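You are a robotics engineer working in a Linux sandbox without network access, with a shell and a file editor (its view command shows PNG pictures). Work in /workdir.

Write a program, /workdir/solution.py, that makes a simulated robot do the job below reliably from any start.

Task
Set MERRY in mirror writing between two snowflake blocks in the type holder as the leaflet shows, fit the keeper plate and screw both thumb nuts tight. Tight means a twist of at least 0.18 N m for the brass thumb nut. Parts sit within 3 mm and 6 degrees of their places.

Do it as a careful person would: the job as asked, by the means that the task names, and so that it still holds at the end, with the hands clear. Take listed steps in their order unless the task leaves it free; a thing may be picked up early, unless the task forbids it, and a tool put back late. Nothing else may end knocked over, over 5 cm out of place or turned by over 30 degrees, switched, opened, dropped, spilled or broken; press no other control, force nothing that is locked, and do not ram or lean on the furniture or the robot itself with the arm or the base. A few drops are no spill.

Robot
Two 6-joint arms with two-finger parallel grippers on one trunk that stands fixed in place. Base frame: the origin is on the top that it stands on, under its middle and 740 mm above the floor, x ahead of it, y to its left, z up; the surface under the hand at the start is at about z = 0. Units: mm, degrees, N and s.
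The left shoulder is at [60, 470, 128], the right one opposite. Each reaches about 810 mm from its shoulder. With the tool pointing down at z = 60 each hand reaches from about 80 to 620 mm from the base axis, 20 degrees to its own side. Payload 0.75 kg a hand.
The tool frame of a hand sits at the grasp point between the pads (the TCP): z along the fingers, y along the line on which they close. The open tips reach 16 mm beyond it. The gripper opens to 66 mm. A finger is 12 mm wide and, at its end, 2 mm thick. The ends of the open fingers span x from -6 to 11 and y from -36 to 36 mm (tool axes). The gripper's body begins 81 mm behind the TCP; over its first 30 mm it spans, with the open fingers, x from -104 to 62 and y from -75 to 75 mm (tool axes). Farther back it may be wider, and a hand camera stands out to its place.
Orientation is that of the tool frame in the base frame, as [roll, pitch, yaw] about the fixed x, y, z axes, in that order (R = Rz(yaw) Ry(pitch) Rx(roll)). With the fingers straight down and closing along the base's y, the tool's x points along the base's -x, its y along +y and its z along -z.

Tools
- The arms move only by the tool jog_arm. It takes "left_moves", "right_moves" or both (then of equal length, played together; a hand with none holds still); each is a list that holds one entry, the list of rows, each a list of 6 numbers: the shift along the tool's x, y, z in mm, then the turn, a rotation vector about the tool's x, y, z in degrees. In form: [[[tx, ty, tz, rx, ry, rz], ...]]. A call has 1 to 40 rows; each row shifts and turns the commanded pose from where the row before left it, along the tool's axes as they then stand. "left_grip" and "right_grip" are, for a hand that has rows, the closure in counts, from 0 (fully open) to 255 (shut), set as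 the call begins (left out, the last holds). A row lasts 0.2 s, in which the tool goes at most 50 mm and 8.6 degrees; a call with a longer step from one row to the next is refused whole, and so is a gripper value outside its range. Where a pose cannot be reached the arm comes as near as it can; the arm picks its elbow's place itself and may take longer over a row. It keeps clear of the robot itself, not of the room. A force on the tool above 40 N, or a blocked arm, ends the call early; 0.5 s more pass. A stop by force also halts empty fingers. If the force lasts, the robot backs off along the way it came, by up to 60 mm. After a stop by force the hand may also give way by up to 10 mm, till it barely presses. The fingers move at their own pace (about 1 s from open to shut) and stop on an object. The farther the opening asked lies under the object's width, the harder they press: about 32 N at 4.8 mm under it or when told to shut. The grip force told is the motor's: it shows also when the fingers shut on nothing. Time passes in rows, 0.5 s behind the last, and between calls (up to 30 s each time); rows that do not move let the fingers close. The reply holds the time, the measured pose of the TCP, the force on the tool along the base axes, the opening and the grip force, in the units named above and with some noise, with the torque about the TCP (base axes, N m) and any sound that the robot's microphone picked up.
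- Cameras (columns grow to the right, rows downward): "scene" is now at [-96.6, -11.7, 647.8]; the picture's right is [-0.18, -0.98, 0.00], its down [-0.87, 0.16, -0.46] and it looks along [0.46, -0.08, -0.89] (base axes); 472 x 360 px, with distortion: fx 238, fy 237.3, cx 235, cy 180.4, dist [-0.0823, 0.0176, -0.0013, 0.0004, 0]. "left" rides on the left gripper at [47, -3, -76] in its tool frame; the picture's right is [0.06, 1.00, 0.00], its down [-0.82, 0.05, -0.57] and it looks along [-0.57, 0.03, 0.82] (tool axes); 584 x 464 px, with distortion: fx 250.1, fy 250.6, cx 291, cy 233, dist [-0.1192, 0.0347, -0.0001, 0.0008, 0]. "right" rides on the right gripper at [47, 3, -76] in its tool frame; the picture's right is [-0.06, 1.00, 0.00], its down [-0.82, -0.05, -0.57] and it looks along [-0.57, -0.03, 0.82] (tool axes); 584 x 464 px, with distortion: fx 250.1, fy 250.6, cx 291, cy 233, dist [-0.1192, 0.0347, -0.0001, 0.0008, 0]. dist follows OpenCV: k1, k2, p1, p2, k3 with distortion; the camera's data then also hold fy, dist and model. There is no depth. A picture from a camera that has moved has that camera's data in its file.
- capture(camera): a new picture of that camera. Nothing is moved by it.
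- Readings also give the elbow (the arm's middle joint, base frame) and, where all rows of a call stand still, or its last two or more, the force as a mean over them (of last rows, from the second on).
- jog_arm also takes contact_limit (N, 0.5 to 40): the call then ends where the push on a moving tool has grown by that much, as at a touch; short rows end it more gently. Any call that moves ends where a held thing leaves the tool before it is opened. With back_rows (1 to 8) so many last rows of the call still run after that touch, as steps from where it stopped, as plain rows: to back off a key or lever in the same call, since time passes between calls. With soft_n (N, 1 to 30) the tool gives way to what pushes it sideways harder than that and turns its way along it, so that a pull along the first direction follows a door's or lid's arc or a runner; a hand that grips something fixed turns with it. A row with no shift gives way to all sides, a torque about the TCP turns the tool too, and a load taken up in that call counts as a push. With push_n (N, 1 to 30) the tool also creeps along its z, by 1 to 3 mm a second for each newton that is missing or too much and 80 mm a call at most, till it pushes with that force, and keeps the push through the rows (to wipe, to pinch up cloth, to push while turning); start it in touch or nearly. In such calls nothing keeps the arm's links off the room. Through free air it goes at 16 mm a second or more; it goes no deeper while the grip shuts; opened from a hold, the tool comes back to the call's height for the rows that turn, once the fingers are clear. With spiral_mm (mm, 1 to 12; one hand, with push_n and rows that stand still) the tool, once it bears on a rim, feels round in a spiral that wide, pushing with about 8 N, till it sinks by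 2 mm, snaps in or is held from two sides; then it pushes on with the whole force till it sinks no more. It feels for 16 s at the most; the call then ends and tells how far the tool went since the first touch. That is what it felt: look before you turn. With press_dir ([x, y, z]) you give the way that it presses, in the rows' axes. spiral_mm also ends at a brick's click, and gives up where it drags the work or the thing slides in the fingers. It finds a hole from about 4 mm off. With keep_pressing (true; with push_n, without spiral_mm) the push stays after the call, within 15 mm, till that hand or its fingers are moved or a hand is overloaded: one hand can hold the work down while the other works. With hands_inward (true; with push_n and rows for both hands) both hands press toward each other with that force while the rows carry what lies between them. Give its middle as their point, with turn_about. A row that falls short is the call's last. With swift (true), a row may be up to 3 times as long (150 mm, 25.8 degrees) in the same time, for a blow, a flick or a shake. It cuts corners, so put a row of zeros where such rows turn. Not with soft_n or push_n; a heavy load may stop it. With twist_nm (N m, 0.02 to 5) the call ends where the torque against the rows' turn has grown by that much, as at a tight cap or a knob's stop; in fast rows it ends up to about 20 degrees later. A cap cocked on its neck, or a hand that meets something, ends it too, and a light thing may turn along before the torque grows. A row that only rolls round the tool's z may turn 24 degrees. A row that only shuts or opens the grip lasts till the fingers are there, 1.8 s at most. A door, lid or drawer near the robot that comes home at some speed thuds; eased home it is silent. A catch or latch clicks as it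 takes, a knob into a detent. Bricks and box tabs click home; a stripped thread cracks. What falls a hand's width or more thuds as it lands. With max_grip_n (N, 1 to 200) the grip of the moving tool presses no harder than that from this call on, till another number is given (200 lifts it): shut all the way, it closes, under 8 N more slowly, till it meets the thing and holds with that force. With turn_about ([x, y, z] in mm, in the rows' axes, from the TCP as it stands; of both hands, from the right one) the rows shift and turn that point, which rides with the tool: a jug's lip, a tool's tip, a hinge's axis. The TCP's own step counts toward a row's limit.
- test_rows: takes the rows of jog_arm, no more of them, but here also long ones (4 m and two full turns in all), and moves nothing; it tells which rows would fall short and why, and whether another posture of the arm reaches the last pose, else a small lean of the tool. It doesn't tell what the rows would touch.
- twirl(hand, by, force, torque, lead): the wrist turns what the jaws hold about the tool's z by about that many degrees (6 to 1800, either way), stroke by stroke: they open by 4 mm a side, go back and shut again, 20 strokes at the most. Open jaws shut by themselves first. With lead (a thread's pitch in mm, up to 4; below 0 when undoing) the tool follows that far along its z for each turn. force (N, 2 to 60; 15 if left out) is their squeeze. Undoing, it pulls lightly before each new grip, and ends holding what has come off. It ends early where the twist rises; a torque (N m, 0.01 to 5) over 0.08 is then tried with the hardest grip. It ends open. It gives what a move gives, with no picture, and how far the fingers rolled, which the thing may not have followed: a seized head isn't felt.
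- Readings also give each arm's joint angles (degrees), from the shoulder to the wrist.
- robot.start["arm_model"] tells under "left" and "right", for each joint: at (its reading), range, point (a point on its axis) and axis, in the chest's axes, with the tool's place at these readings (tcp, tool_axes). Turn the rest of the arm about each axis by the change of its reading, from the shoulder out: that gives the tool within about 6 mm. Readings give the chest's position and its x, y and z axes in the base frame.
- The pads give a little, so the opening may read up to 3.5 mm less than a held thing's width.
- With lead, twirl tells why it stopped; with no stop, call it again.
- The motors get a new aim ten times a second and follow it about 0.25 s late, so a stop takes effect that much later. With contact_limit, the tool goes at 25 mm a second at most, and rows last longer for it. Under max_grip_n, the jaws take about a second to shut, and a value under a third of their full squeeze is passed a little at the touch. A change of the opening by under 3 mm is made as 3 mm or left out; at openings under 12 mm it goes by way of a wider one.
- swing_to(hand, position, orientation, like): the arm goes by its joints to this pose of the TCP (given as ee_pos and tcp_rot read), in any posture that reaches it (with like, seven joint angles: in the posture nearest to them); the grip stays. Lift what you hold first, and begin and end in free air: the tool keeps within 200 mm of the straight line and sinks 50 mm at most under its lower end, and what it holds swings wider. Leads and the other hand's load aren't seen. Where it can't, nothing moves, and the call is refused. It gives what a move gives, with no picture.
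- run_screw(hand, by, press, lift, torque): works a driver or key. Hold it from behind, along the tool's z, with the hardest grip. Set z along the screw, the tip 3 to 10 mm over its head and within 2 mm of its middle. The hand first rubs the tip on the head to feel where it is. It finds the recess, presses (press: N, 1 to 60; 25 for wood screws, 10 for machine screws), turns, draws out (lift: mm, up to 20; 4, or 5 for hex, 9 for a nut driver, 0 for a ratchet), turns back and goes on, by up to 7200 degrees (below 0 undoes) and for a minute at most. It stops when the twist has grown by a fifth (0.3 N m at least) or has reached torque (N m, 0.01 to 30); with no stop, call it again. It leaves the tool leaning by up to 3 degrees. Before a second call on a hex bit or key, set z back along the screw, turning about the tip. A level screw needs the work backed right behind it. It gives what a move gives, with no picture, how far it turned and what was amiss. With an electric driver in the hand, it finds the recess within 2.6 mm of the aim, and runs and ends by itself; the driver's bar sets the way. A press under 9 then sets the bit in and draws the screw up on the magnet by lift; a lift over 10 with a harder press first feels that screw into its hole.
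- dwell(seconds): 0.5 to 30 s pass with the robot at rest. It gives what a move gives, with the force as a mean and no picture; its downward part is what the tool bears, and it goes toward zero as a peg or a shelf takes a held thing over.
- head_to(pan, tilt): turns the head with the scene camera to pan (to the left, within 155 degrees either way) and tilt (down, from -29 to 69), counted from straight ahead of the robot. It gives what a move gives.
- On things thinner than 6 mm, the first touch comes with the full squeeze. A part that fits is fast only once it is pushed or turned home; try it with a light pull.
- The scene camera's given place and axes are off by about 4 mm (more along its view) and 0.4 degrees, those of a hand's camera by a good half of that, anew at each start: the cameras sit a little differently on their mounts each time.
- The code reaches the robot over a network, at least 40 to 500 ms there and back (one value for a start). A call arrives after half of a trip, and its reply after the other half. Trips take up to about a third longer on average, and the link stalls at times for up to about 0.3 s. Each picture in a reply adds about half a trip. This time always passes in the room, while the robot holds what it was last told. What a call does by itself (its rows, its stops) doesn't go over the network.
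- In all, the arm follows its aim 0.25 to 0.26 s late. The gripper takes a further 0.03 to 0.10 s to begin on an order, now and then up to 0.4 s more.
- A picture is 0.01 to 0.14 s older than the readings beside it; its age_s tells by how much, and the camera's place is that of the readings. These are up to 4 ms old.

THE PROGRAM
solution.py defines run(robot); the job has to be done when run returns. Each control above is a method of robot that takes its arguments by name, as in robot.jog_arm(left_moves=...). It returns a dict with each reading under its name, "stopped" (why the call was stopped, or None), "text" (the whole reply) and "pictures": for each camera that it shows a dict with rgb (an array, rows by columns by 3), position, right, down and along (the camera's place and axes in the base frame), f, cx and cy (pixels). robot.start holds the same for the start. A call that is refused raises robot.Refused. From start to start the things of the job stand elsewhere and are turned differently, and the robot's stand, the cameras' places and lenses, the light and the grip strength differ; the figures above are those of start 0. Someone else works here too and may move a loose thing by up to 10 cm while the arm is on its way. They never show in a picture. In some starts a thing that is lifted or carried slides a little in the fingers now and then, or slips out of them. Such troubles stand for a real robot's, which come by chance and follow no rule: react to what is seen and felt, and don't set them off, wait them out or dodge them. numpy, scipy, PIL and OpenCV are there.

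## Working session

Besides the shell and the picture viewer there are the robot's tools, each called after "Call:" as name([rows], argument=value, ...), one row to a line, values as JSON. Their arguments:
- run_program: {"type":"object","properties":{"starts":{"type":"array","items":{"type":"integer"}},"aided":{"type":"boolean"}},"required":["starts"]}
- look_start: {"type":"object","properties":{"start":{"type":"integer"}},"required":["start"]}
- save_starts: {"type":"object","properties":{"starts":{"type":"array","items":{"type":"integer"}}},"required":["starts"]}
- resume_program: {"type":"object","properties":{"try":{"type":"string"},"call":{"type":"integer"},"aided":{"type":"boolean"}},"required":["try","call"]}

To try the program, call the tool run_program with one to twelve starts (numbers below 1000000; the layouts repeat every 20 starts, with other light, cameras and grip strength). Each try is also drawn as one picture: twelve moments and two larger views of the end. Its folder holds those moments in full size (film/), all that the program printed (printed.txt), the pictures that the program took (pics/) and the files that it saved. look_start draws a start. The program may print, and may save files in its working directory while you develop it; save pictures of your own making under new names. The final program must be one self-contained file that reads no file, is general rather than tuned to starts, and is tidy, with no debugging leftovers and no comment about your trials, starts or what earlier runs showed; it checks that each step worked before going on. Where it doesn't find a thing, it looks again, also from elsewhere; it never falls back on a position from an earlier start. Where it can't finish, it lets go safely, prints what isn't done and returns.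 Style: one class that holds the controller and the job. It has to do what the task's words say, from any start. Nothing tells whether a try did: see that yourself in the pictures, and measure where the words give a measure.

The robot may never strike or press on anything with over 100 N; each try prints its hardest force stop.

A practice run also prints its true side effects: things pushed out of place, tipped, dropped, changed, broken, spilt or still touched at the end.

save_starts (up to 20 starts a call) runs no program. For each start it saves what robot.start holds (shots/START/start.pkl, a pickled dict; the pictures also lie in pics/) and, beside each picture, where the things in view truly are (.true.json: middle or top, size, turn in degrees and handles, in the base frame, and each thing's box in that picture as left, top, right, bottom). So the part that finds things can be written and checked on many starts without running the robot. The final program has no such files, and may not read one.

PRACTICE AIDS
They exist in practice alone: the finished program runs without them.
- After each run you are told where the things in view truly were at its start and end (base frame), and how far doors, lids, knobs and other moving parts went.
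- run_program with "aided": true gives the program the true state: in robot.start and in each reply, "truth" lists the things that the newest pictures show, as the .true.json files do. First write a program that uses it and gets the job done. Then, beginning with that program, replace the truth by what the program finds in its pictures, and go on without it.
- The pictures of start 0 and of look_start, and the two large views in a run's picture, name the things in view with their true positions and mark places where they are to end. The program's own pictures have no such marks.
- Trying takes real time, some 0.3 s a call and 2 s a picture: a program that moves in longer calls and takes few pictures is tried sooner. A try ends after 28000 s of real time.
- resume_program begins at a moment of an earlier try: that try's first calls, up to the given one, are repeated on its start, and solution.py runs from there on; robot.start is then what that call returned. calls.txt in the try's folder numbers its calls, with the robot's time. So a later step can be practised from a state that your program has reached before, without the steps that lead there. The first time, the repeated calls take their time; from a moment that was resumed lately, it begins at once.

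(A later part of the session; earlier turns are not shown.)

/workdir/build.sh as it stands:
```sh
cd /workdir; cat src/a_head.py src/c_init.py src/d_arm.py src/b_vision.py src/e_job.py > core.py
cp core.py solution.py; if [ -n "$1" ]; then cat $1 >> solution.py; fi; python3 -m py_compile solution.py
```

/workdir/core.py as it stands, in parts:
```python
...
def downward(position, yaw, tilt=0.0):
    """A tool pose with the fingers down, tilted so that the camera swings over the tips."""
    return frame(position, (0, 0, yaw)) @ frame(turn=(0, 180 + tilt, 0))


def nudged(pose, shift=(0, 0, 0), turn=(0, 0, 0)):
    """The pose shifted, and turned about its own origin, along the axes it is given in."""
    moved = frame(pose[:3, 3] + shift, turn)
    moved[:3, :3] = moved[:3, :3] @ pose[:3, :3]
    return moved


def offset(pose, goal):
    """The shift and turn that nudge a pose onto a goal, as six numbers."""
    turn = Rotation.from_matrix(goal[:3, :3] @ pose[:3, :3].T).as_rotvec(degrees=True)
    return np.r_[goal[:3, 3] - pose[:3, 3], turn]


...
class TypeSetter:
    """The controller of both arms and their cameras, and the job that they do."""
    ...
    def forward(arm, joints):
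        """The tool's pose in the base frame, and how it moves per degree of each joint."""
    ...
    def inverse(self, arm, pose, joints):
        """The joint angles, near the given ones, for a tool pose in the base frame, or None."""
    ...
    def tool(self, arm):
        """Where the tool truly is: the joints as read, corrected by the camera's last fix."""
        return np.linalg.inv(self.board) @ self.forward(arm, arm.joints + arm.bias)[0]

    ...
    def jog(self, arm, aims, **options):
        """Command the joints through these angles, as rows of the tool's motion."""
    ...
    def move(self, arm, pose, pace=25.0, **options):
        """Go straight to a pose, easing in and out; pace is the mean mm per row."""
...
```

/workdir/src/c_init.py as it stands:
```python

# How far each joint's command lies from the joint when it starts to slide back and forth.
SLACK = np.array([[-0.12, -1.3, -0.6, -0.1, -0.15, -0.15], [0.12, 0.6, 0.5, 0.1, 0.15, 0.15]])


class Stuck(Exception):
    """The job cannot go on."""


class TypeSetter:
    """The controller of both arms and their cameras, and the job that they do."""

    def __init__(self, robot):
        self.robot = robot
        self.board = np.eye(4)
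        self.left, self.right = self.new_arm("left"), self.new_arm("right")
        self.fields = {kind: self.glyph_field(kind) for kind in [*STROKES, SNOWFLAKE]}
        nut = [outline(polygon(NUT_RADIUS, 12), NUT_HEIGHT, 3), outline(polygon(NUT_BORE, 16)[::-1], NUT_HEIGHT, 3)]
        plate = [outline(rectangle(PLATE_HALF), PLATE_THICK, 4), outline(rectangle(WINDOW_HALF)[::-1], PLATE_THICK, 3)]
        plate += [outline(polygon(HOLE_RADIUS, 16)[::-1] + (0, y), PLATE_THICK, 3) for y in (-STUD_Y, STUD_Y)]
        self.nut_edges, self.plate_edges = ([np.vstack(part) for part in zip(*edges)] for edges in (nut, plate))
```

```bash
cd /workdir && cat > s2.py <<'EOF'
import pickle, numpy as np, core, tools
np.set_printoptions(suppress=True, precision=2, linewidth=220)
log=pickle.load(open('runs/007_start0/log.pkl','rb'))
A=np.array([l[1] for l in log]);Q=np.array([l[2] for l in log]);T=[l[0] for l in log]
import cv2
W=1400;H=170
img=np.full((H*6,W,3),255,np.uint8)
for j in range(6):
    a=A[:,j]-Q[0,j];q=Q[:,j]-Q[0,j]
    n=280
    lo=min(a[:n].min(),q[:n].min());hi=max(a[:n].max(),q[:n].max())
    def P(i,v): return (int(i*W/n),int(j*H+H-5-(v-lo)/(hi-lo)*(H-10)))
    for v in np.arange(np.ceil(lo*2)/2,hi,0.5): cv2.line(img,P(0,v),P(n,v),(225,225,225),1)
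    for i in range(n-1):
        cv2.line(img,P(i,a[i]),P(i+1,a[i+1]),(255,0,0),1); cv2.line(img,P(i,q[i]),P(i+1,q[i+1]),(0,0,255),1)
    cv2.line(img,(0,j*H),(W,j*H),(0,0,0),1)
cv2.imwrite('tmp/a.png',img)
for i in list(range(0,42))+list(range(200,216)): print(i,T[i],A[i]-Q[0],Q[i]-Q[0])
EOF
python3 s2.py
```

```text
0 centre [ 0.01 -0.89  0.46  0.3  -0.58  0.02] [0. 0. 0. 0. 0. 0.]
1 stair4 [ 0.01 -0.89  0.46  0.3  -0.48  0.02] [-0.01 -0.04  0.09  0.05 -0.14 -0.04]
2 stair4 [ 0.01 -0.89  0.46  0.3  -0.38  0.02] [ 0.01 -0.07  0.14 -0.01 -0.3   0.01]
3 stair4 [ 0.01 -0.89  0.46  0.3  -0.28  0.02] [ 0.01 -0.07  0.16 -0.01 -0.32  0.01]
4 stair4 [ 0.01 -0.89  0.46  0.3  -0.18  0.02] [ 0.01 -0.05  0.14 -0.2  -0.18  0.09]
5 stair4 [ 0.01 -0.89  0.46  0.3  -0.08  0.02] [ 0.02 -0.03  0.11 -0.14 -0.14  0.17]
6 stair4 [ 0.01 -0.89  0.46  0.3   0.02  0.02] [ 0.03 -0.06  0.18 -0.14 -0.18  0.17]
7 stair4 [ 0.01 -0.89  0.46  0.3   0.12  0.02] [-0.02 -0.13  0.29 -0.1   0.24  0.1 ]
8 stair4 [ 0.01 -0.89  0.46  0.3   0.22  0.02] [-0.02 -0.12  0.23 -0.11  0.28  0.11]
9 stair4 [ 0.01 -0.89  0.46  0.3   0.32  0.02] [-0.03 -0.12  0.2  -0.11  0.31  0.1 ]
10 stair4 [ 0.01 -0.89  0.46  0.3   0.42  0.02] [-0.02 -0.1   0.15 -0.11  0.34  0.11]
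11 stair4 [ 0.01 -0.89  0.46  0.3   0.52  0.02] [ 0.   -0.03  0.07 -0.15  0.89  0.16]
12 stair4 [ 0.01 -0.89  0.46  0.3   0.62  0.02] [-0.01 -0.08  0.13 -0.1   0.79  0.12]
13 stair4 [ 0.01 -0.89  0.46  0.3   0.52  0.02] [-0.01 -0.06  0.04 -0.1   0.86  0.13]
14 stair4 [ 0.01 -0.89  0.46  0.3   0.42  0.02] [-0.03 -0.09  0.04 -0.05  0.81  0.09]
15 stair4 [ 0.01 -0.89  0.46  0.3   0.32  0.02] [-0.03 -0.09  0.05 -0.05  0.79  0.09]
16 stair4 [ 0.01 -0.89  0.46  0.3   0.22  0.02] [-0.03 -0.09  0.04 -0.05  0.81  0.09]
17 stair4 [ 0.01 -0.89  0.46  0.3   0.12  0.02] [-0.   -0.06 -0.1  -0.12  0.78  0.16]
18 stair4 [ 0.01 -0.89  0.46  0.3   0.02  0.02] [-0.01 -0.04 -0.17 -0.09  0.83  0.05]
19 stair4 [ 0.01 -0.89  0.46  0.3  -0.08  0.02] [-0.01 -0.02 -0.22 -0.1   0.86  0.06]
20 stair4 [ 0.01 -0.89  0.46  0.3  -0.18  0.02] [ 0.01 -0.06 -0.18 -0.02  0.23  0.05]
21 stair4 [ 0.01 -0.89  0.46  0.3  -0.28  0.02] [-0.02 -0.06 -0.09  0.1   0.19 -0.05]
22 stair4 [ 0.01 -0.89  0.46  0.3  -0.38  0.02] [-0.02 -0.1   0.05  0.11  0.09 -0.06]
23 stair4 [ 0.01 -0.89  0.46  0.3  -0.48  0.02] [-0.03 -0.09  0.05  0.11  0.08 -0.08]
24 stair4 [ 0.01 -0.89  0.46  0.3  -0.58  0.02] [-0.04 -0.1   0.1   0.11  0.05 -0.09]
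25 stair4 [ 0.01 -0.89  0.46  0.3  -0.68  0.02] [-0.03 -0.09  0.05  0.11  0.08 -0.08]
26 stair4 [ 0.01 -0.89  0.46  0.3  -0.78  0.02] [ 0.01 -0.1   0.04 -0.01  0.06  0.02]
27 stair4 [ 0.01 -0.89  0.46  0.3  -0.88  0.02] [-0.01 -0.13  0.03  0.23 -0.35 -0.1 ]
28 stair4 [ 0.01 -0.89  0.46  0.3  -0.98  0.02] [-0.01 -0.13  0.04  0.24 -0.37 -0.1 ]
29 stair4 [ 0.01 -0.89  0.46  0.3  -1.08  0.02] [-0.01 -0.15  0.08  0.24 -0.38 -0.11]
30 stair4 [ 0.01 -0.89  0.46  0.3  -1.18  0.02] [-0.03 -0.04 -0.06 -0.4  -0.72  0.36]
31 stair4 [ 0.01 -0.89  0.46  0.3  -1.28  0.02] [-0.02 -0.04 -0.03 -0.4  -0.74  0.37]
32 stair4 [ 0.01 -0.89  0.46  0.3  -1.38  0.02] [-0.01 -0.07  0.03 -0.4  -0.78  0.37]
33 stair4 [ 0.01 -0.89  0.46  0.3  -1.28  0.02] [ 0.   -0.08  0.04 -0.4  -0.79  0.38]
34 stair4 [ 0.01 -0.89  0.46  0.3  -1.18  0.02] [ 0.   -0.08  0.04 -0.4  -0.79  0.38]
35 stair4 [ 0.01 -0.89  0.46  0.3  -1.08  0.02] [-0.01 -0.06  0.04 -0.29 -0.75  0.32]
36 stair4 [ 0.01 -0.89  0.46  0.3  -0.98  0.02] [-0.01 -0.15  0.24 -0.29 -0.87  0.3 ]
37 stair4 [ 0.01 -0.89  0.46  0.3  -0.88  0.02] [ 0.02 -0.14  0.47 -0.37 -0.93  0.34]
38 stair4 [ 0.01 -0.89  0.46  0.3  -0.78  0.02] [ 0.01 -0.16  0.52 -0.37 -0.96  0.33]
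39 stair4 [ 0.01 -0.89  0.46  0.3  -0.68  0.02] [ 0.01 -0.19  0.55 -0.08 -0.95  0.38]
40 stair4 [ 0.01 -0.89  0.46  0.3  -0.58  0.02] [ 0.   -0.21  0.57 -0.08 -0.95  0.38]
41 stair3 [ 0.01 -0.89  0.46  0.4  -0.58  0.02] [ 0.   -0.23  0.6  -0.08 -0.96  0.37]
200 stair2 [ 0.01 -0.89  0.46  0.3  -0.58  0.02] [ 0.01 -0.3   0.18  0.07 -0.51 -0.  ]
201 shoulder [ 0.01 -0.59  0.46  0.3  -0.58  0.02] [ 0.04 -0.26  0.13 -0.04 -0.32  0.08]
202 shoulder [ 0.01 -0.89  0.46  0.3  -0.58  0.02] [ 0.03 -0.28  0.14  0.03 -0.28  0.13]
203 shoulder [ 0.01 -1.19  0.46  0.3  -0.58  0.02] [ 0.04 -0.26  0.08 -0.02 -0.16  0.17]
204 shoulder [ 0.01 -0.89  0.46  0.3  -0.58  0.02] [ 0.04 -0.3   0.18 -0.04 -0.56  0.08]
205 shoulder [ 0.01 -0.29  0.46  0.3  -0.58  0.02] [ 0.04 -0.28  0.2  -0.19 -0.55  0.13]
206 shoulder [ 0.01 -0.89  0.46  0.3  -0.58  0.02] [ 0.03 -0.28  0.13 -0.18 -0.03  0.12]
207 shoulder [ 0.01 -1.49  0.46  0.3  -0.58  0.02] [ 0.03 -0.33  0.14 -0.13 -0.08  0.11]
208 shoulder [ 0.01 -0.89  0.46  0.3  -0.58  0.02] [ 0.03 -0.29  0.05 -0.09 -0.13  0.1 ]
209 shoulder [ 0.01 -0.29  0.46  0.3  -0.58  0.02] [ 0.05 -0.36  0.24 -0.09 -0.47  0.11]
210 shoulder [ 0.01 -1.49  0.46  0.3  -0.58  0.02] [ 0.08 -0.24 -0.08 -0.26 -0.01  0.24]
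211 shoulder [ 0.01 -0.29  0.46  0.3  -0.58  0.02] [ 0.07 -0.28  0.02 -0.05 -0.2   0.12]
212 shoulder [ 0.01 -1.49  0.46  0.3  -0.58  0.02] [ 0.06 -0.25 -0.05 -0.1  -0.07  0.14]
213 shoulder [ 0.01 -0.89  0.46  0.3  -0.58  0.02] [ 0.03 -0.18  0.23 -0.02 -0.49  0.03]
214 stair1 [ 0.01 -0.79  0.46  0.3  -0.58  0.02] [ 0.03 -0.26  0.32 -0.04 -0.08  0.13]
215 stair1 [ 0.01 -0.69  0.46  0.3  -0.58  0.02] [ 0.03 -0.31  0.42 -0.06 -0.24  0.04]
```

View /workdir/tmp/a.png

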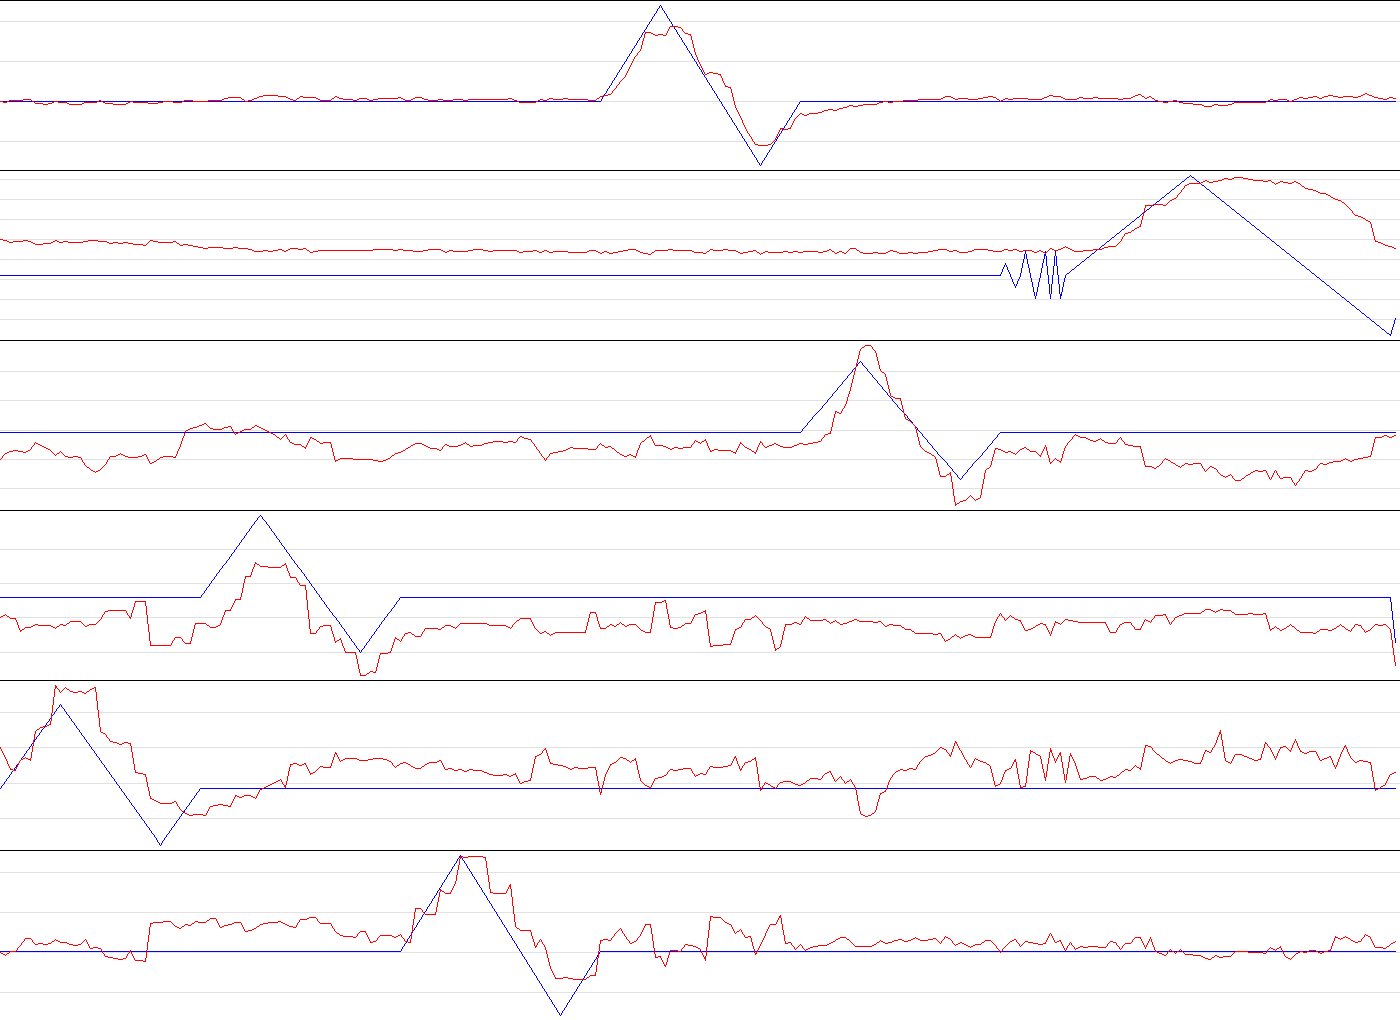

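```bash
cd /workdir && cat > s3.py <<'EOF'
import pickle, numpy as np, core, tools
np.set_printoptions(suppress=True, precision=2, linewidth=220)
log=pickle.load(open('runs/007_start0/log.pkl','rb'))
A=np.array([l[1] for l in log]);Q=np.array([l[2] for l in log]);T=[l[0] for l in log]
J=np.array([np.array(l[3]['left_joint angles'])[[0,1,3,4,5,6]] for l in log])
class R: pass
r=R(); r.start=pickle.load(open(f'shots/0/start.pkl','rb'))
S=core.TypeSetter(r); arm=S.left
from scipy.spatial.transform import Rotation as Rot
for i in list(range(0,42)):
    P=S.forward(arm,A[i])[0]
    print(i,T[i],A[i]-Q[0],Q[i]-Q[0],J[i]-Q[0],log[i][3]['left_tcp_rot'],log[i][3]['left_ee_pos'],Rot.from_matrix(P[:3,:3]).as_euler('xyz',True),P[:3,3])
print((Q-J).std(0),(Q-J).mean(0))
EOF
python3 s3.py
```

```text
0 centre [ 0.01 -0.89  0.46  0.3  -0.58  0.02] [0. 0. 0. 0. 0. 0.] [-0.09  0.05  0.01  0.   -0.1   0.03] [-179.6, -19.5, -90.3] [252.7, -60.8, 120.8] [-179.47  -20.54  -90.21] [251.92 -61.26 127.48]
1 stair4 [ 0.01 -0.89  0.46  0.3  -0.48  0.02] [-0.01 -0.04  0.09  0.05 -0.14 -0.04] [-0.09  0.05  0.01  0.   -0.1   0.03] [-179.6, -19.6, -90.3] [252.7, -60.9, 120.8] [-179.52  -20.45  -90.21] [251.78 -60.96 127.37]
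2 stair4 [ 0.01 -0.89  0.46  0.3  -0.38  0.02] [ 0.01 -0.07  0.14 -0.01 -0.3   0.01] [-0.09 -0.05  0.01  0.   -0.2   0.03] [-179.5, -19.7, -90.3] [252.8, -61.2, 120.9] [-179.56  -20.36  -90.21] [251.63 -60.66 127.25]
3 stair4 [ 0.01 -0.89  0.46  0.3  -0.28  0.02] [ 0.01 -0.07  0.16 -0.01 -0.32  0.01] [-0.09 -0.05  0.11  0.   -0.3   0.03] [-179.5, -19.7, -90.3] [252.8, -61.2, 120.8] [-179.6   -20.27  -90.21] [251.48 -60.37 127.14]
4 stair4 [ 0.01 -0.89  0.46  0.3  -0.18  0.02] [ 0.01 -0.05  0.14 -0.2  -0.18  0.09] [ 0.01 -0.05  0.11 -0.2  -0.2   0.03] [-179.4, -19.5, -90.3] [253.2, -60.6, 120.5] [-179.64  -20.18  -90.21] [251.34 -60.07 127.03]
5 stair4 [ 0.01 -0.89  0.46  0.3  -0.08  0.02] [ 0.02 -0.03  0.11 -0.14 -0.14  0.17] [-0.09 -0.05  0.11 -0.1  -0.2   0.03] [-179.5, -19.5, -90.2] [252.9, -60.7, 120.5] [-179.69  -20.09  -90.21] [251.19 -59.78 126.92]
6 stair4 [ 0.01 -0.89  0.46  0.3   0.02  0.02] [ 0.03 -0.06  0.18 -0.14 -0.18  0.17] [-0.09 -0.05  0.11 -0.1  -0.2   0.03] [-179.5, -19.5, -90.2] [252.8, -60.6, 120.4] [-179.73  -20.    -90.21] [251.04 -59.48 126.81]
7 stair4 [ 0.01 -0.89  0.46  0.3   0.12  0.02] [-0.02 -0.13  0.29 -0.1   0.24  0.1 ] [-0.09 -0.05  0.11 -0.1   0.4   0.03] [-179.7, -19.1, -90.2] [252.4, -58.8, 120.0] [-179.77  -19.9   -90.21] [250.9  -59.18 126.71]
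8 stair4 [ 0.01 -0.89  0.46  0.3   0.22  0.02] [-0.02 -0.12  0.23 -0.11  0.28  0.11] [-0.09 -0.05  0.11 -0.1   0.4   0.03] [-179.7, -19.1, -90.2] [252.4, -58.9, 120.2] [-179.81  -19.81  -90.21] [250.75 -58.88 126.6 ]
9 stair4 [ 0.01 -0.89  0.46  0.3   0.32  0.02] [-0.03 -0.12  0.2  -0.11  0.31  0.1 ] [-0.09 -0.05  0.11 -0.1   0.4   0.03] [-179.7, -19.1, -90.2] [252.5, -58.9, 120.3] [-179.86  -19.72  -90.21] [250.6  -58.59 126.49]
10 stair4 [ 0.01 -0.89  0.46  0.3   0.42  0.02] [-0.02 -0.1   0.15 -0.11  0.34  0.11] [-0.09 -0.05  0.11 -0.1   0.4   0.03] [-179.7, -19.1, -90.2] [252.5, -59.0, 120.4] [-179.9   -19.63  -90.21] [250.46 -58.29 126.38]
11 stair4 [ 0.01 -0.89  0.46  0.3   0.52  0.02] [ 0.   -0.03  0.07 -0.15  0.89  0.16] [-0.09 -0.05  0.01 -0.1   0.9   0.03] [-179.9, -18.6, -90.2] [251.7, -57.7, 119.7] [-179.94  -19.54  -90.21] [250.31 -57.99 126.28]
12 stair4 [ 0.01 -0.89  0.46  0.3   0.62  0.02] [-0.01 -0.08  0.13 -0.1   0.79  0.12] [-0.09 -0.05  0.01 -0.1   0.9   0.03] [-179.9, -18.7, -90.2] [251.7, -57.8, 119.9] [-179.98  -19.45  -90.21] [250.16 -57.69 126.17]
13 stair4 [ 0.01 -0.89  0.46  0.3   0.52  0.02] [-0.01 -0.06  0.04 -0.1   0.86  0.13] [-0.09 -0.05 -0.09 -0.1   0.9   0.03] [-179.9, -18.7, -90.2] [251.8, -57.9, 120.2] [-179.94  -19.54  -90.21] [250.31 -57.99 126.28]
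14 stair4 [ 0.01 -0.89  0.46  0.3   0.42  0.02] [-0.03 -0.09  0.04 -0.05  0.81  0.09] [-0.09 -0.05 -0.09 -0.1   0.9   0.03] [-179.9, -18.8, -90.2] [251.9, -58.1, 120.6] [-179.9   -19.63  -90.21] [250.46 -58.29 126.38]
15 stair4 [ 0.01 -0.89  0.46  0.3   0.32  0.02] [-0.03 -0.09  0.05 -0.05  0.79  0.09] [-0.09 -0.05 -0.09 -0.1   0.9   0.03] [-179.9, -18.8, -90.2] [251.9, -58.1, 120.5] [-179.86  -19.72  -90.21] [250.6  -58.59 126.49]
16 stair4 [ 0.01 -0.89  0.46  0.3   0.22  0.02] [-0.03 -0.09  0.04 -0.05  0.81  0.09] [-0.09 -0.05 -0.09 -0.1   0.8   0.03] [-179.9, -18.8, -90.2] [251.9, -58.1, 120.6] [-179.81  -19.81  -90.21] [250.75 -58.88 126.6 ]
17 stair4 [ 0.01 -0.89  0.46  0.3   0.12  0.02] [-0.   -0.06 -0.1  -0.12  0.78  0.16] [-0.09 -0.05 -0.19 -0.1   0.8   0.03] [-179.8, -18.9, -90.2] [252.1, -58.7, 121.2] [-179.77  -19.9   -90.21] [250.9  -59.18 126.71]
18 stair4 [ 0.01 -0.89  0.46  0.3   0.02  0.02] [-0.01 -0.04 -0.17 -0.09  0.83  0.05] [-0.09 -0.05 -0.19 -0.1   0.8   0.03] [-179.8, -18.9, -90.3] [252.1, -58.8, 121.3] [-179.73  -20.    -90.21] [251.04 -59.48 126.81]
19 stair4 [ 0.01 -0.89  0.46  0.3  -0.08  0.02] [-0.01 -0.02 -0.22 -0.1   0.86  0.06] [-0.09 -0.05 -0.19 -0.1   0.8   0.03] [-179.8, -18.9, -90.3] [252.1, -58.9, 121.4] [-179.69  -20.09  -90.21] [251.19 -59.78 126.92]
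20 stair4 [ 0.01 -0.89  0.46  0.3  -0.18  0.02] [ 0.01 -0.06 -0.18 -0.02  0.23  0.05] [-0.09 -0.05 -0.19  0.1   0.2  -0.07] [-179.6, -19.5, -90.3] [252.6, -60.8, 122.2] [-179.64  -20.18  -90.21] [251.34 -60.07 127.03]
21 stair4 [ 0.01 -0.89  0.46  0.3  -0.28  0.02] [-0.02 -0.06 -0.09  0.1   0.19 -0.05] [-0.09 -0.05 -0.09  0.1   0.2  -0.07] [-179.7, -19.5, -90.3] [252.5, -60.6, 121.8] [-179.6   -20.27  -90.21] [251.48 -60.37 127.14]
22 stair4 [ 0.01 -0.89  0.46  0.3  -0.38  0.02] [-0.02 -0.1   0.05  0.11  0.09 -0.06] [-0.09 -0.05 -0.09  0.1   0.2  -0.07] [-179.7, -19.5, -90.3] [252.4, -60.4, 121.4] [-179.56  -20.36  -90.21] [251.63 -60.66 127.25]
23 stair4 [ 0.01 -0.89  0.46  0.3  -0.48  0.02] [-0.03 -0.09  0.05  0.11  0.08 -0.08] [-0.09 -0.05  0.01  0.1   0.1  -0.07] [-179.7, -19.5, -90.3] [252.5, -60.4, 121.3] [-179.52  -20.45  -90.21] [251.78 -60.96 127.37]
24 stair4 [ 0.01 -0.89  0.46  0.3  -0.58  0.02] [-0.04 -0.1   0.1   0.11  0.05 -0.09] [-0.09 -0.05  0.01  0.1   0.1  -0.07] [-179.7, -19.5, -90.3] [252.5, -60.3, 121.2] [-179.47  -20.54  -90.21] [251.92 -61.26 127.48]
25 stair4 [ 0.01 -0.89  0.46  0.3  -0.68  0.02] [-0.03 -0.09  0.05  0.11  0.08 -0.08] [-0.09 -0.05  0.01  0.1   0.1  -0.07] [-179.7, -19.5, -90.3] [252.5, -60.4, 121.3] [-179.43  -20.63  -90.21] [252.07 -61.55 127.59]
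26 stair4 [ 0.01 -0.89  0.46  0.3  -0.78  0.02] [ 0.01 -0.1   0.04 -0.01  0.06  0.02] [-0.09 -0.05  0.01  0.1   0.1  -0.07] [-179.6, -19.5, -90.3] [252.5, -60.5, 121.5] [-179.39  -20.72  -90.21] [252.22 -61.85 127.7 ]
27 stair4 [ 0.01 -0.89  0.46  0.3  -0.88  0.02] [-0.01 -0.13  0.03  0.23 -0.35 -0.1 ] [-0.09 -0.05 -0.09  0.2  -0.3  -0.17] [-179.6, -20.0, -90.3] [252.6, -62.0, 122.4] [-179.34  -20.81  -90.22] [252.36 -62.14 127.82]
28 stair4 [ 0.01 -0.89  0.46  0.3  -0.98  0.02] [-0.01 -0.13  0.04  0.24 -0.37 -0.1 ] [-0.09 -0.05  0.01  0.2  -0.3  -0.17] [-179.6, -20.0, -90.3] [252.6, -62.0, 122.3] [-179.3   -20.9   -90.22] [252.51 -62.44 127.93]
29 stair4 [ 0.01 -0.89  0.46  0.3  -1.08  0.02] [-0.01 -0.15  0.08  0.24 -0.38 -0.11] [-0.09 -0.05  0.01  0.2  -0.4  -0.17] [-179.6, -20.0, -90.3] [252.6, -61.9, 122.3] [-179.26  -20.99  -90.22] [252.66 -62.73 128.05]
30 stair4 [ 0.01 -0.89  0.46  0.3  -1.18  0.02] [-0.03 -0.04 -0.06 -0.4  -0.72  0.36] [-0.09 -0.05  0.01 -0.3  -0.8   0.33] [-179.0, -20.1, -90.1] [255.2, -62.6, 122.2] [-179.22  -21.08  -90.22] [252.8  -63.03 128.16]
31 stair4 [ 0.01 -0.89  0.46  0.3  -1.28  0.02] [-0.02 -0.04 -0.03 -0.4  -0.74  0.37] [-0.09 -0.05  0.01 -0.3  -0.8   0.33] [-179.0, -20.1, -90.1] [255.1, -62.6, 122.1] [-179.17  -21.17  -90.22] [252.95 -63.32 128.28]
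32 stair4 [ 0.01 -0.89  0.46  0.3  -1.38  0.02] [-0.01 -0.07  0.03 -0.4  -0.78  0.37] [-0.09 -0.05  0.11 -0.3  -0.8   0.33] [-179.0, -20.1, -90.1] [255.0, -62.5, 122.0] [-179.13  -21.26  -90.22] [253.1  -63.61 128.39]
33 stair4 [ 0.01 -0.89  0.46  0.3  -1.28  0.02] [ 0.   -0.08  0.04 -0.4  -0.79  0.38] [-0.09 -0.05  0.11 -0.3  -0.8   0.33] [-179.0, -20.1, -90.1] [254.9, -62.5, 122.0] [-179.17  -21.17  -90.22] [252.95 -63.32 128.28]
34 stair4 [ 0.01 -0.89  0.46  0.3  -1.18  0.02] [ 0.   -0.08  0.04 -0.4  -0.79  0.38] [-0.09 -0.05  0.11 -0.3  -0.8   0.33] [-179.0, -20.1, -90.1] [254.9, -62.5, 122.0] [-179.22  -21.08  -90.22] [252.8  -63.03 128.16]
35 stair4 [ 0.01 -0.89  0.46  0.3  -1.08  0.02] [-0.01 -0.06  0.04 -0.29 -0.75  0.32] [ 0.01 -0.05  0.11 -0.3  -0.8   0.33] [-179.1, -20.1, -90.1] [254.7, -62.5, 121.9] [-179.26  -20.99  -90.22] [252.66 -62.73 128.05]
36 stair4 [ 0.01 -0.89  0.46  0.3  -0.98  0.02] [-0.01 -0.15  0.24 -0.29 -0.87  0.3 ] [ 0.01 -0.15  0.11 -0.3  -0.8   0.33] [-179.1, -20.1, -90.1] [254.5, -62.1, 121.6] [-179.3   -20.9   -90.22] [252.51 -62.44 127.93]
37 stair4 [ 0.01 -0.89  0.46  0.3  -0.88  0.02] [ 0.02 -0.14  0.47 -0.37 -0.93  0.34] [ 0.01 -0.15  0.41 -0.3  -0.9   0.33] [-179.1, -19.9, -90.1] [254.2, -61.4, 120.1] [-179.34  -20.81  -90.22] [252.36 -62.14 127.82]
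38 stair4 [ 0.01 -0.89  0.46  0.3  -0.78  0.02] [ 0.01 -0.16  0.52 -0.37 -0.96  0.33] [ 0.01 -0.15  0.41 -0.3  -0.9   0.33] [-179.1, -19.9, -90.1] [254.2, -61.3, 120.0] [-179.39  -20.72  -90.21] [252.22 -61.85 127.7 ]
39 stair4 [ 0.01 -0.89  0.46  0.3  -0.68  0.02] [ 0.01 -0.19  0.55 -0.08 -0.95  0.38] [ 0.01 -0.15  0.41 -0.1  -0.9   0.33] [-179.4, -20.0, -89.9] [253.4, -61.5, 120.2] [-179.43  -20.63  -90.21] [252.07 -61.55 127.59]
40 stair4 [ 0.01 -0.89  0.46  0.3  -0.58  0.02] [ 0.   -0.21  0.57 -0.08 -0.95  0.38] [ 0.01 -0.15  0.51 -0.1  -0.9   0.33] [-179.4, -20.0, -89.9] [253.4, -61.4, 120.3] [-179.47  -20.54  -90.21] [251.92 -61.26 127.48]
41 stair3 [ 0.01 -0.89  0.46  0.4  -0.58  0.02] [ 0.   -0.23  0.6  -0.08 -0.96  0.37] [ 0.01 -0.15  0.51 -0.1  -0.9   0.33] [-179.4, -20.0, -89.9] [253.4, -61.3, 120.3] [-179.57  -20.58  -90.16] [251.64 -61.38 127.52]
[0.03 0.04 0.07 0.05 0.06 0.05] [ 0.04 -0.04  0.06 -0.02 -0.02  0.03]
```

```bash
cd /workdir && cat > src/e_job.py <<'EOF'

    def run(self):
        import pickle
        np.set_printoptions(suppress=True, precision=2, linewidth=200)
        self.move(self.right, downward((300, -450, 200), 0, 0))
        arm = self.left
        def nudge(d):
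            P = nudged(self.forward(arm, arm.aim)[0], d)
            return self.jog(arm, [self.inverse(arm, P, arm.aim)])
        for p in ((300, 400, 150), (250, 200, 120), (250, 60, 120), (250, -60, 120), (340, -50, 120)):
            self.move(arm, downward(p, 90, 20))
            leads = []
            for dz in (50, -50, 50, -50):
                q = arm.joints.copy()
                nudge((0, 0, dz * 0.8)); nudge((0, 0, dz * 0.15)); nudge((0, 0, dz * 0.05))
                leads.append(arm.aim - arm.joints)
            print(p, np.linalg.norm(np.array(p[:2]) - (60, 470)).round(), (leads[1] + leads[3] - leads[0] - leads[2]) / 2, arm.joints - q)
        self.move(arm, downward((250, -60, 150), 90, 20))
        rng = np.random.default_rng(1)
        for k in range(8):
            goal = downward((250 + rng.uniform(-5, 5), -60 + rng.uniform(-66, 66), 100), 90, 20)
            self.move(arm, nudged(goal, (0, 0, 40)))
            self.move(arm, nudged(goal, (0, 0, 10)))
            for g in (goal, nudged(goal, rng.uniform(-2, 2, 3) * (1, 1, 0))):
                errs = [offset(g, self.tool(arm))]
                for i in range(4):
                    nudge(-errs[-1][:3])
                    errs.append(offset(g, self.tool(arm)))
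                print(k, *[e[:3].round(1) for e in errs], errs[0][3:].round(1), errs[-1][3:].round(1))


def run(robot):
    TypeSetter(robot).run()
EOF
sh build.sh
```

```text
(no output)
```

Call:
run_program(starts=[0,3], aided=true)

```text
start 0: the program ran to its end; ended at 162 s after 147 calls; force stops 0; side effects: none; picture: runs/008_start0/film.png
truly, at the start (base frame, mm): snowflake type block middle [283.0, 135.0, 20.0], turned -105.0 degrees; letter m type block middle [164.0, 200.0, 20.0], turned -90.0 degrees; letter e type block middle [350.0, 200.0, 20.0], turned -90.0 degrees; letter r type block middle [181.0, 101.0, 20.0], turned -117.0 degrees; letter r type block middle [350.0, 148.0, 20.0], turned -90.0 degrees; letter y type block middle [226.0, 200.0, 20.0], turned -90.0 degrees; snowflake type block middle [164.0, 148.0, 20.0], turned -90.0 degrees; keeper plate middle [355.0, -100.0, 23.0], turned -90.0 degrees; brass thumb nut middle [280.0, -275.0, 16.0], turned -90.0 degrees; brass thumb nut middle [223.0, -258.0, 16.0], turned -101.0 degrees; leaflet middle [531.0, -83.0, 133.0], turned -91.0 degrees; iron type holder middle [250.0, -60.0, 26.0], turned -90.0 degrees; type project board middle [250.0, -60.0, 10.0], turned -90.0 degrees; letter n type block middle [288.0, 200.0, 20.0], turned -90.0 degrees; letter l type block middle [226.0, 148.0, 20.0], turned -90.0 degrees
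truly, at the end (base frame, mm): snowflake type block middle [283.0, 135.0, 20.0], turned -105.0 degrees; letter m type block middle [164.0, 200.0, 20.0], turned -90.0 degrees; letter e type block middle [350.0, 200.0, 20.0], turned -90.0 degrees; letter r type block middle [181.0, 101.0, 20.0], turned -117.0 degrees; letter r type block middle [350.0, 148.0, 20.0], turned -90.0 degrees; letter y type block middle [226.0, 200.0, 20.0], turned -90.0 degrees; snowflake type block middle [164.0, 148.0, 20.0], turned -90.0 degrees; keeper plate middle [355.0, -100.0, 23.0], turned -90.0 degrees; brass thumb nut middle [280.0, -275.0, 16.0], turned -90.0 degrees; brass thumb nut middle [223.0, -258.0, 16.0], turned -101.0 degrees; iron type holder middle [250.0, -60.0, 26.0], turned -90.0 degrees; type project board middle [250.0, -60.0, 10.0], turned -90.0 degrees; leaflet middle [531.0, -83.0, 133.0], turned -91.0 degrees; letter l type block middle [226.0, 148.0, 20.0], turned -90.0 degrees; tin middle [125.0, -655.0, 12.0], turned -90.0 degrees; letter n type block middle [288.0, 200.0, 20.0], turned -90.0 degrees
(300, 400, 150) 250.0 [-0.15  1.42  1.05  0.27 -0.59 -0.4 ] [ 0.29  0.77  7.04  0.49 -9.15 -3.  ]
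(250, 200, 120) 330.0 [ 0.1   1.71  0.89  0.15 -0.48 -0.07] [-0.15  1.46  5.98  1.76 -9.13 -3.44]
(250, 60, 120) 452.0 [ 0.01  2.19  0.72  0.3  -0.38 -0.35] [ 0.08  0.51  5.67  0.9  -8.53 -1.83]
(250, -60, 120) 563.0 [-0.02  0.83  0.97  0.13 -0.63 -0.23] [ 0.03  0.21  7.07  0.31 -8.35 -1.12]
(340, -50, 120) 591.0 [-0.05 -0.66  0.98  0.31 -0.5  -0.47] [ 0.06  0.32  9.61  0.24 -9.32 -1.66]
0 [ 0.6 -0.7  9.4] [ 0.4  0.1 -0.2] [ 0.4  0.3 -0.6] [ 0.5  0.2 -1.3] [ 0.5  0.3 -1.5] [-0.3  0.2 -0.1] [-0.2  0.2  0. ]
0 [ 1.9 -1.5 -1.5] [ 1.1  0.2 -3.3] [-0.5  1.  -3.9] [-1.   1.5 -2.2] [-0.5  0.6  0.6] [-0.2  0.2  0. ] [0.9 0.6 0.1]
1 [-0.5  0.  11.6] [-0.5 -0.7 -0.1] [-0.6 -0.6 -0.5] [-0.9 -0.1 -1.3] [-0.4  0.2 -1.7] [-0.1 -0.1 -0.3] [ 0.   0.  -0.4]
1 [-0.1  0.  -1.7] [ 0.6  0.4 -1.9] [ 0.3  1.5 -2.2] [ 0.1  1.1 -0.6] [ 0.3 -0.5  1.5] [ 0.   0.  -0.4] [ 0.2  0.2 -0.3]
2 [-0.4 -0.  12. ] [-0.4 -1.   0.3] [-0.5 -0.6 -1. ] [-1.   0.3 -3.6] [-1.1  0.8 -3.9] [ 0.1 -0.1  0. ] [ 0.4  0.1 -0.2]
2 [-0.5 -0.4 -3.9] [-1.1  0.7 -4.3] [-0.1  0.3 -0.2] [0.  0.1 0.1] [0.1 0.  0.3] [ 0.4  0.1 -0.2] [ 0.7  0.3 -0.3]
3 [-1.3 -1.8  6.9] [-2.2 -0.1  1. ] [-0.9  0.3  1.1] [-0.3  0.2  1.4] [ 0.4 -0.2  1.8] [-0.   0.1  0.2] [-0.4 -0.1 -0.1]
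3 [0.8 1.  1.8] [1.  0.8 2. ] [1.1 0.3 2.2] [ 0.8 -0.9  1.5] [ 0.4 -0.4 -1.2] [-0.4 -0.1 -0.1] [-0.8 -0.3  0. ]
4 [ 1.1  0.9 10.2] [1.4 0.5 0.4] [ 0.3  0.4 -0.7] [-0.6 -0.2 -1. ] [-0.7 -0.3 -1.2] [0.1 0.2 0.1] [0.3 0.1 0.1]
4 [-0.6 -2.2 -1.2] [-0.9 -1.5 -2.1] [-0.5 -0.4 -4. ] [-0.1  1.2 -4.2] [-0.1  2.  -1.8] [0.3 0.1 0.1] [1.3 0.5 0. ]
5 [ 0.4  0.6 12.2] [ 0.9  0.1 -0.2] [ 0.9  0.3 -0.6] [ 0.8  0.2 -1. ] [ 0.3  0.1 -1.2] [-0.2 -0.2  0.1] [ 0.  -0.2  0.4]
5 [ 1.1  1.4 -1.2] [ 0.2  1.3 -1.7] [-0.5  1.  -0.1] [ 0.  -0.1 -0.1] [ 0.  -0.3  0.1] [ 0.  -0.2  0.4] [ 0.2 -0.1  0.3]
6 [-2.1  1.6  8.8] [-1.6 -0.3  6.8] [-0.3  0.6 -0.4] [-0.2  0.7 -0.3] [-0.2  0.3  1.2] [0.6 0.4 0.1] [-0.2  0.2 -0.2]
6 [-0.7 -0.8  1.2] [ 0.1 -0.7  1.6] [ 0.7 -0.9  1.8] [ 0.9 -0.  -2.7] [ 0.9  0.1 -2.7] [-0.2  0.2 -0.2] [-0.2  0.1 -0.1]
7 [-2.   1.4  7.8] [-1.5 -1.   8.2] [-1.9 -0.  -3.4] [ 0.3  1.3 -2. ] [ 1.  -0.5  6.4] [ 0.7  0.1 -0.3] [-0.3 -0.2 -0.6]
7 [ 0.9 -0.4  6.4] [ 1.  -0.5  2. ] [ 0.3  1.3 -5.8] [0.5 0.  1.4] [-0.6 -0.4  1.7] [-0.3 -0.2 -0.6] [-0.1 -0.2 -0.6]

start 3: the program ran to its end; ended at 166 s after 147 calls; force stops 0; side effects: none; picture: runs/008_start3/film.png
truly, at the start (base frame, mm): snowflake type block middle [288.0, 148.0, 20.0], turned -90.0 degrees; letter m type block middle [164.0, 200.0, 20.0], turned -90.0 degrees; letter e type block middle [350.0, 200.0, 20.0], turned -90.0 degrees; letter r type block middle [164.0, 96.0, 20.0], turned -90.0 degrees; letter r type block middle [350.0, 148.0, 20.0], turned -90.0 degrees; letter y type block middle [215.0, 202.0, 20.0], turned 28.0 degrees; snowflake type block middle [164.0, 148.0, 20.0], turned -90.0 degrees; keeper plate middle [355.0, -100.0, 23.0], turned -90.0 degrees; brass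 thumb nut middle [280.0, -275.0, 16.0], turned -90.0 degrees; brass thumb nut middle [210.0, -275.0, 16.0], turned -90.0 degrees; leaflet middle [515.0, -108.0, 133.0], turned -89.0 degrees; letter n type block middle [288.0, 200.0, 20.0], turned -90.0 degrees; iron type holder middle [250.0, -60.0, 26.0], turned -90.0 degrees; type project board middle [250.0, -60.0, 10.0], turned -90.0 degrees; letter l type block middle [226.0, 148.0, 20.0], turned -90.0 degrees
truly, at the end (base frame, mm): snowflake type block middle [288.0, 148.0, 20.0], turned -90.0 degrees; letter m type block middle [164.0, 200.0, 20.0], turned -90.0 degrees; letter e type block middle [350.0, 200.0, 20.0], turned -90.0 degrees; letter r type block middle [164.0, 96.0, 20.0], turned -90.0 degrees; letter r type block middle [350.0, 148.0, 20.0], turned -90.0 degrees; letter y type block middle [215.0, 202.0, 20.0], turned 28.0 degrees; snowflake type block middle [164.0, 148.0, 20.0], turned -90.0 degrees; keeper plate middle [355.0, -100.0, 23.0], turned -90.0 degrees; brass thumb nut middle [280.0, -275.0, 16.0], turned -90.0 degrees; brass thumb nut middle [210.0, -275.0, 16.0], turned -90.0 degrees; iron type holder middle [250.0, -60.0, 26.0], turned -90.0 degrees; type project board middle [250.0, -60.0, 10.0], turned -90.0 degrees; leaflet middle [515.0, -108.0, 133.0], turned -89.0 degrees; letter l type block middle [226.0, 148.0, 20.0], turned -90.0 degrees; tin middle [125.0, -655.0, 12.0], turned -90.0 degrees; letter n type block middle [288.0, 200.0, 20.0], turned -90.0 degrees
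(300, 400, 150) 250.0 [-0.14  1.38  0.96  0.13 -0.54 -0.31] [ 0.08  0.86  7.13  0.58 -9.13 -3.27]
(250, 200, 120) 330.0 [-0.05  1.69  0.89  0.17 -0.43 -0.56] [-0.05  1.45  6.05  1.8  -9.18 -2.98]
(250, 60, 120) 452.0 [-0.    2.11  0.9   0.18 -0.45 -0.32] [ 0.03  0.72  5.21  0.95 -8.34 -1.64]
(250, -60, 120) 563.0 [-0.02  0.86  1.13  0.27 -0.43 -0.51] [ 0.02  0.07  6.93  0.33 -8.5  -0.99]
(340, -50, 120) 591.0 [ 0.04 -0.55  0.31  0.16 -0.2  -0.38] [-0.04  0.3   9.59  0.39 -9.31 -1.69]
0 [ 0.5  0.4 10.5] [ 0.6  0.3 -0.8] [ 0.5  0.4 -1.2] [ 0.4  0.5 -1.5] [ 0.1  0.8 -1.8] [ 0.  -0.3  0.2] [ 0.2 -0.1  0.1]
0 [ 1.5 -1.  -1.8] [ 0.3 -0.6 -2.2] [-0.6  0.2 -2.7] [-1.4  1.2 -3.2] [-1.1  0.7 -0.1] [ 0.2 -0.1  0.1] [ 1.2  0.4 -0. ]
1 [-1.5  1.   7.9] [-0.7 -1.   0.1] [-1.1  0.1 -1. ] [-0.6  0.4 -1.3] [-0.3  0.5 -1.5] [ 0.4  0.2 -0.4] [ 0.7  0.3 -0.6]
1 [ 0.   0.3 -1.5] [ 0.   1.1 -2. ] [0.1 0.4 0.6] [0.3 0.2 0.8] [0.4 0.  0.4] [ 0.7  0.3 -0.6] [ 0.9  0.4 -0.6]
2 [-0.9  0.9  4.9] [-0.8 -0.   0.8] [-0.8 -0.2  0.2] [-0.8 -0.  -1.1] [-0.3  0.3 -1.3] [ 0.5 -0.  -0.1] [ 0.6 -0.  -0.3]
2 [ 0.3 -0.9 -1.3] [ 0.3 -0.9 -1.7] [ 0.1  0.  -2. ] [-0.2  0.6 -2.2] [-0.7  1.5 -2.3] [ 0.6 -0.  -0.3] [ 1.4  0.4 -0.4]
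3 [ 0.9 -0.3  4.4] [ 0.5  1.3 -3. ] [ 0.5  1.5 -2.2] [ 1.1 -0.4  4.6] [ 0.3 -0.9  2.2] [ 0.1  0.2 -0.1] [ 0.1  0.2 -0.1]
3 [0.7 0.3 2.2] [-0.   0.1 -0.3] [-0.1  0.2 -0.6] [-0.3  0.3 -0.8] [-0.4  0.4 -0. ] [ 0.1  0.2 -0.1] [ 0.2  0.3 -0.1]
4 [ 1.5  1.4 12.7] [2.  0.4 0.2] [ 0.5  1.1 -2.3] [-0.3  0.9 -2.6] [-1.1  1.5 -1.2] [0.1 0.1 0.2] [0.5 0.3 0.2]
4 [-1.  -0.4 -1.2] [-1.1 -0.2 -0.4] [-1.  -0.4 -0.2] [-0.3 -0.6  0.3] [-0.1 -0.6  0.3] [0.5 0.3 0.2] [0.5 0.4 0.2]
5 [-0.5  1.1 13.8] [ 1.2 -0.2 -0.7] [ 0.7  1.  -2.6] [ 0.5  1.3 -2.9] [ 0.4  1.  -0.8] [-0.3 -0.2  0.1] [0.2 0.1 0.2]
5 [ 1.2  2.3 -0.8] [-0.1  0.1  1.3] [-0.1 -0.1  1.3] [-0.1 -0.3  1.2] [ 0.1 -0.8  0.4] [0.2 0.1 0.2] [-0.  -0.   0.2]
6 [ 0.  -0.2 11. ] [0.  0.4 0.8] [0.2 0.3 0.3] [0.2 0.3 0.5] [0.2 0.2 0.9] [ 0.3 -0.1 -0.4] [ 0.1 -0.2 -0.3]
6 [-0.3 -0.9  0.9] [-1.1 -1.3  0.1] [ 0.1 -0.1 -2.6] [ 0.2 -0.  -2.3] [-0.1  1.1 -1.5] [ 0.1 -0.2 -0.3] [ 0.3  0.2 -0.3]
7 [-1.8  1.4  9.3] [-1.1 -0.4  6.2] [-0.9 -1.3  3.4] [-1.6 -0.  -3.5] [ 0.6  0.9 -2.2] [ 0.4  0.5 -0.1] [-0.1  0.3 -0.3]
7 [ 0.5  1.  -2.2] [ 0.7  0.9 -0.8] [1.1 0.  3.8] [ 1.5 -0.8  3.3] [ 0.3  0.8 -5.4] [-0.1  0.3 -0.3] [-0.2  0.2 -0.3]
```

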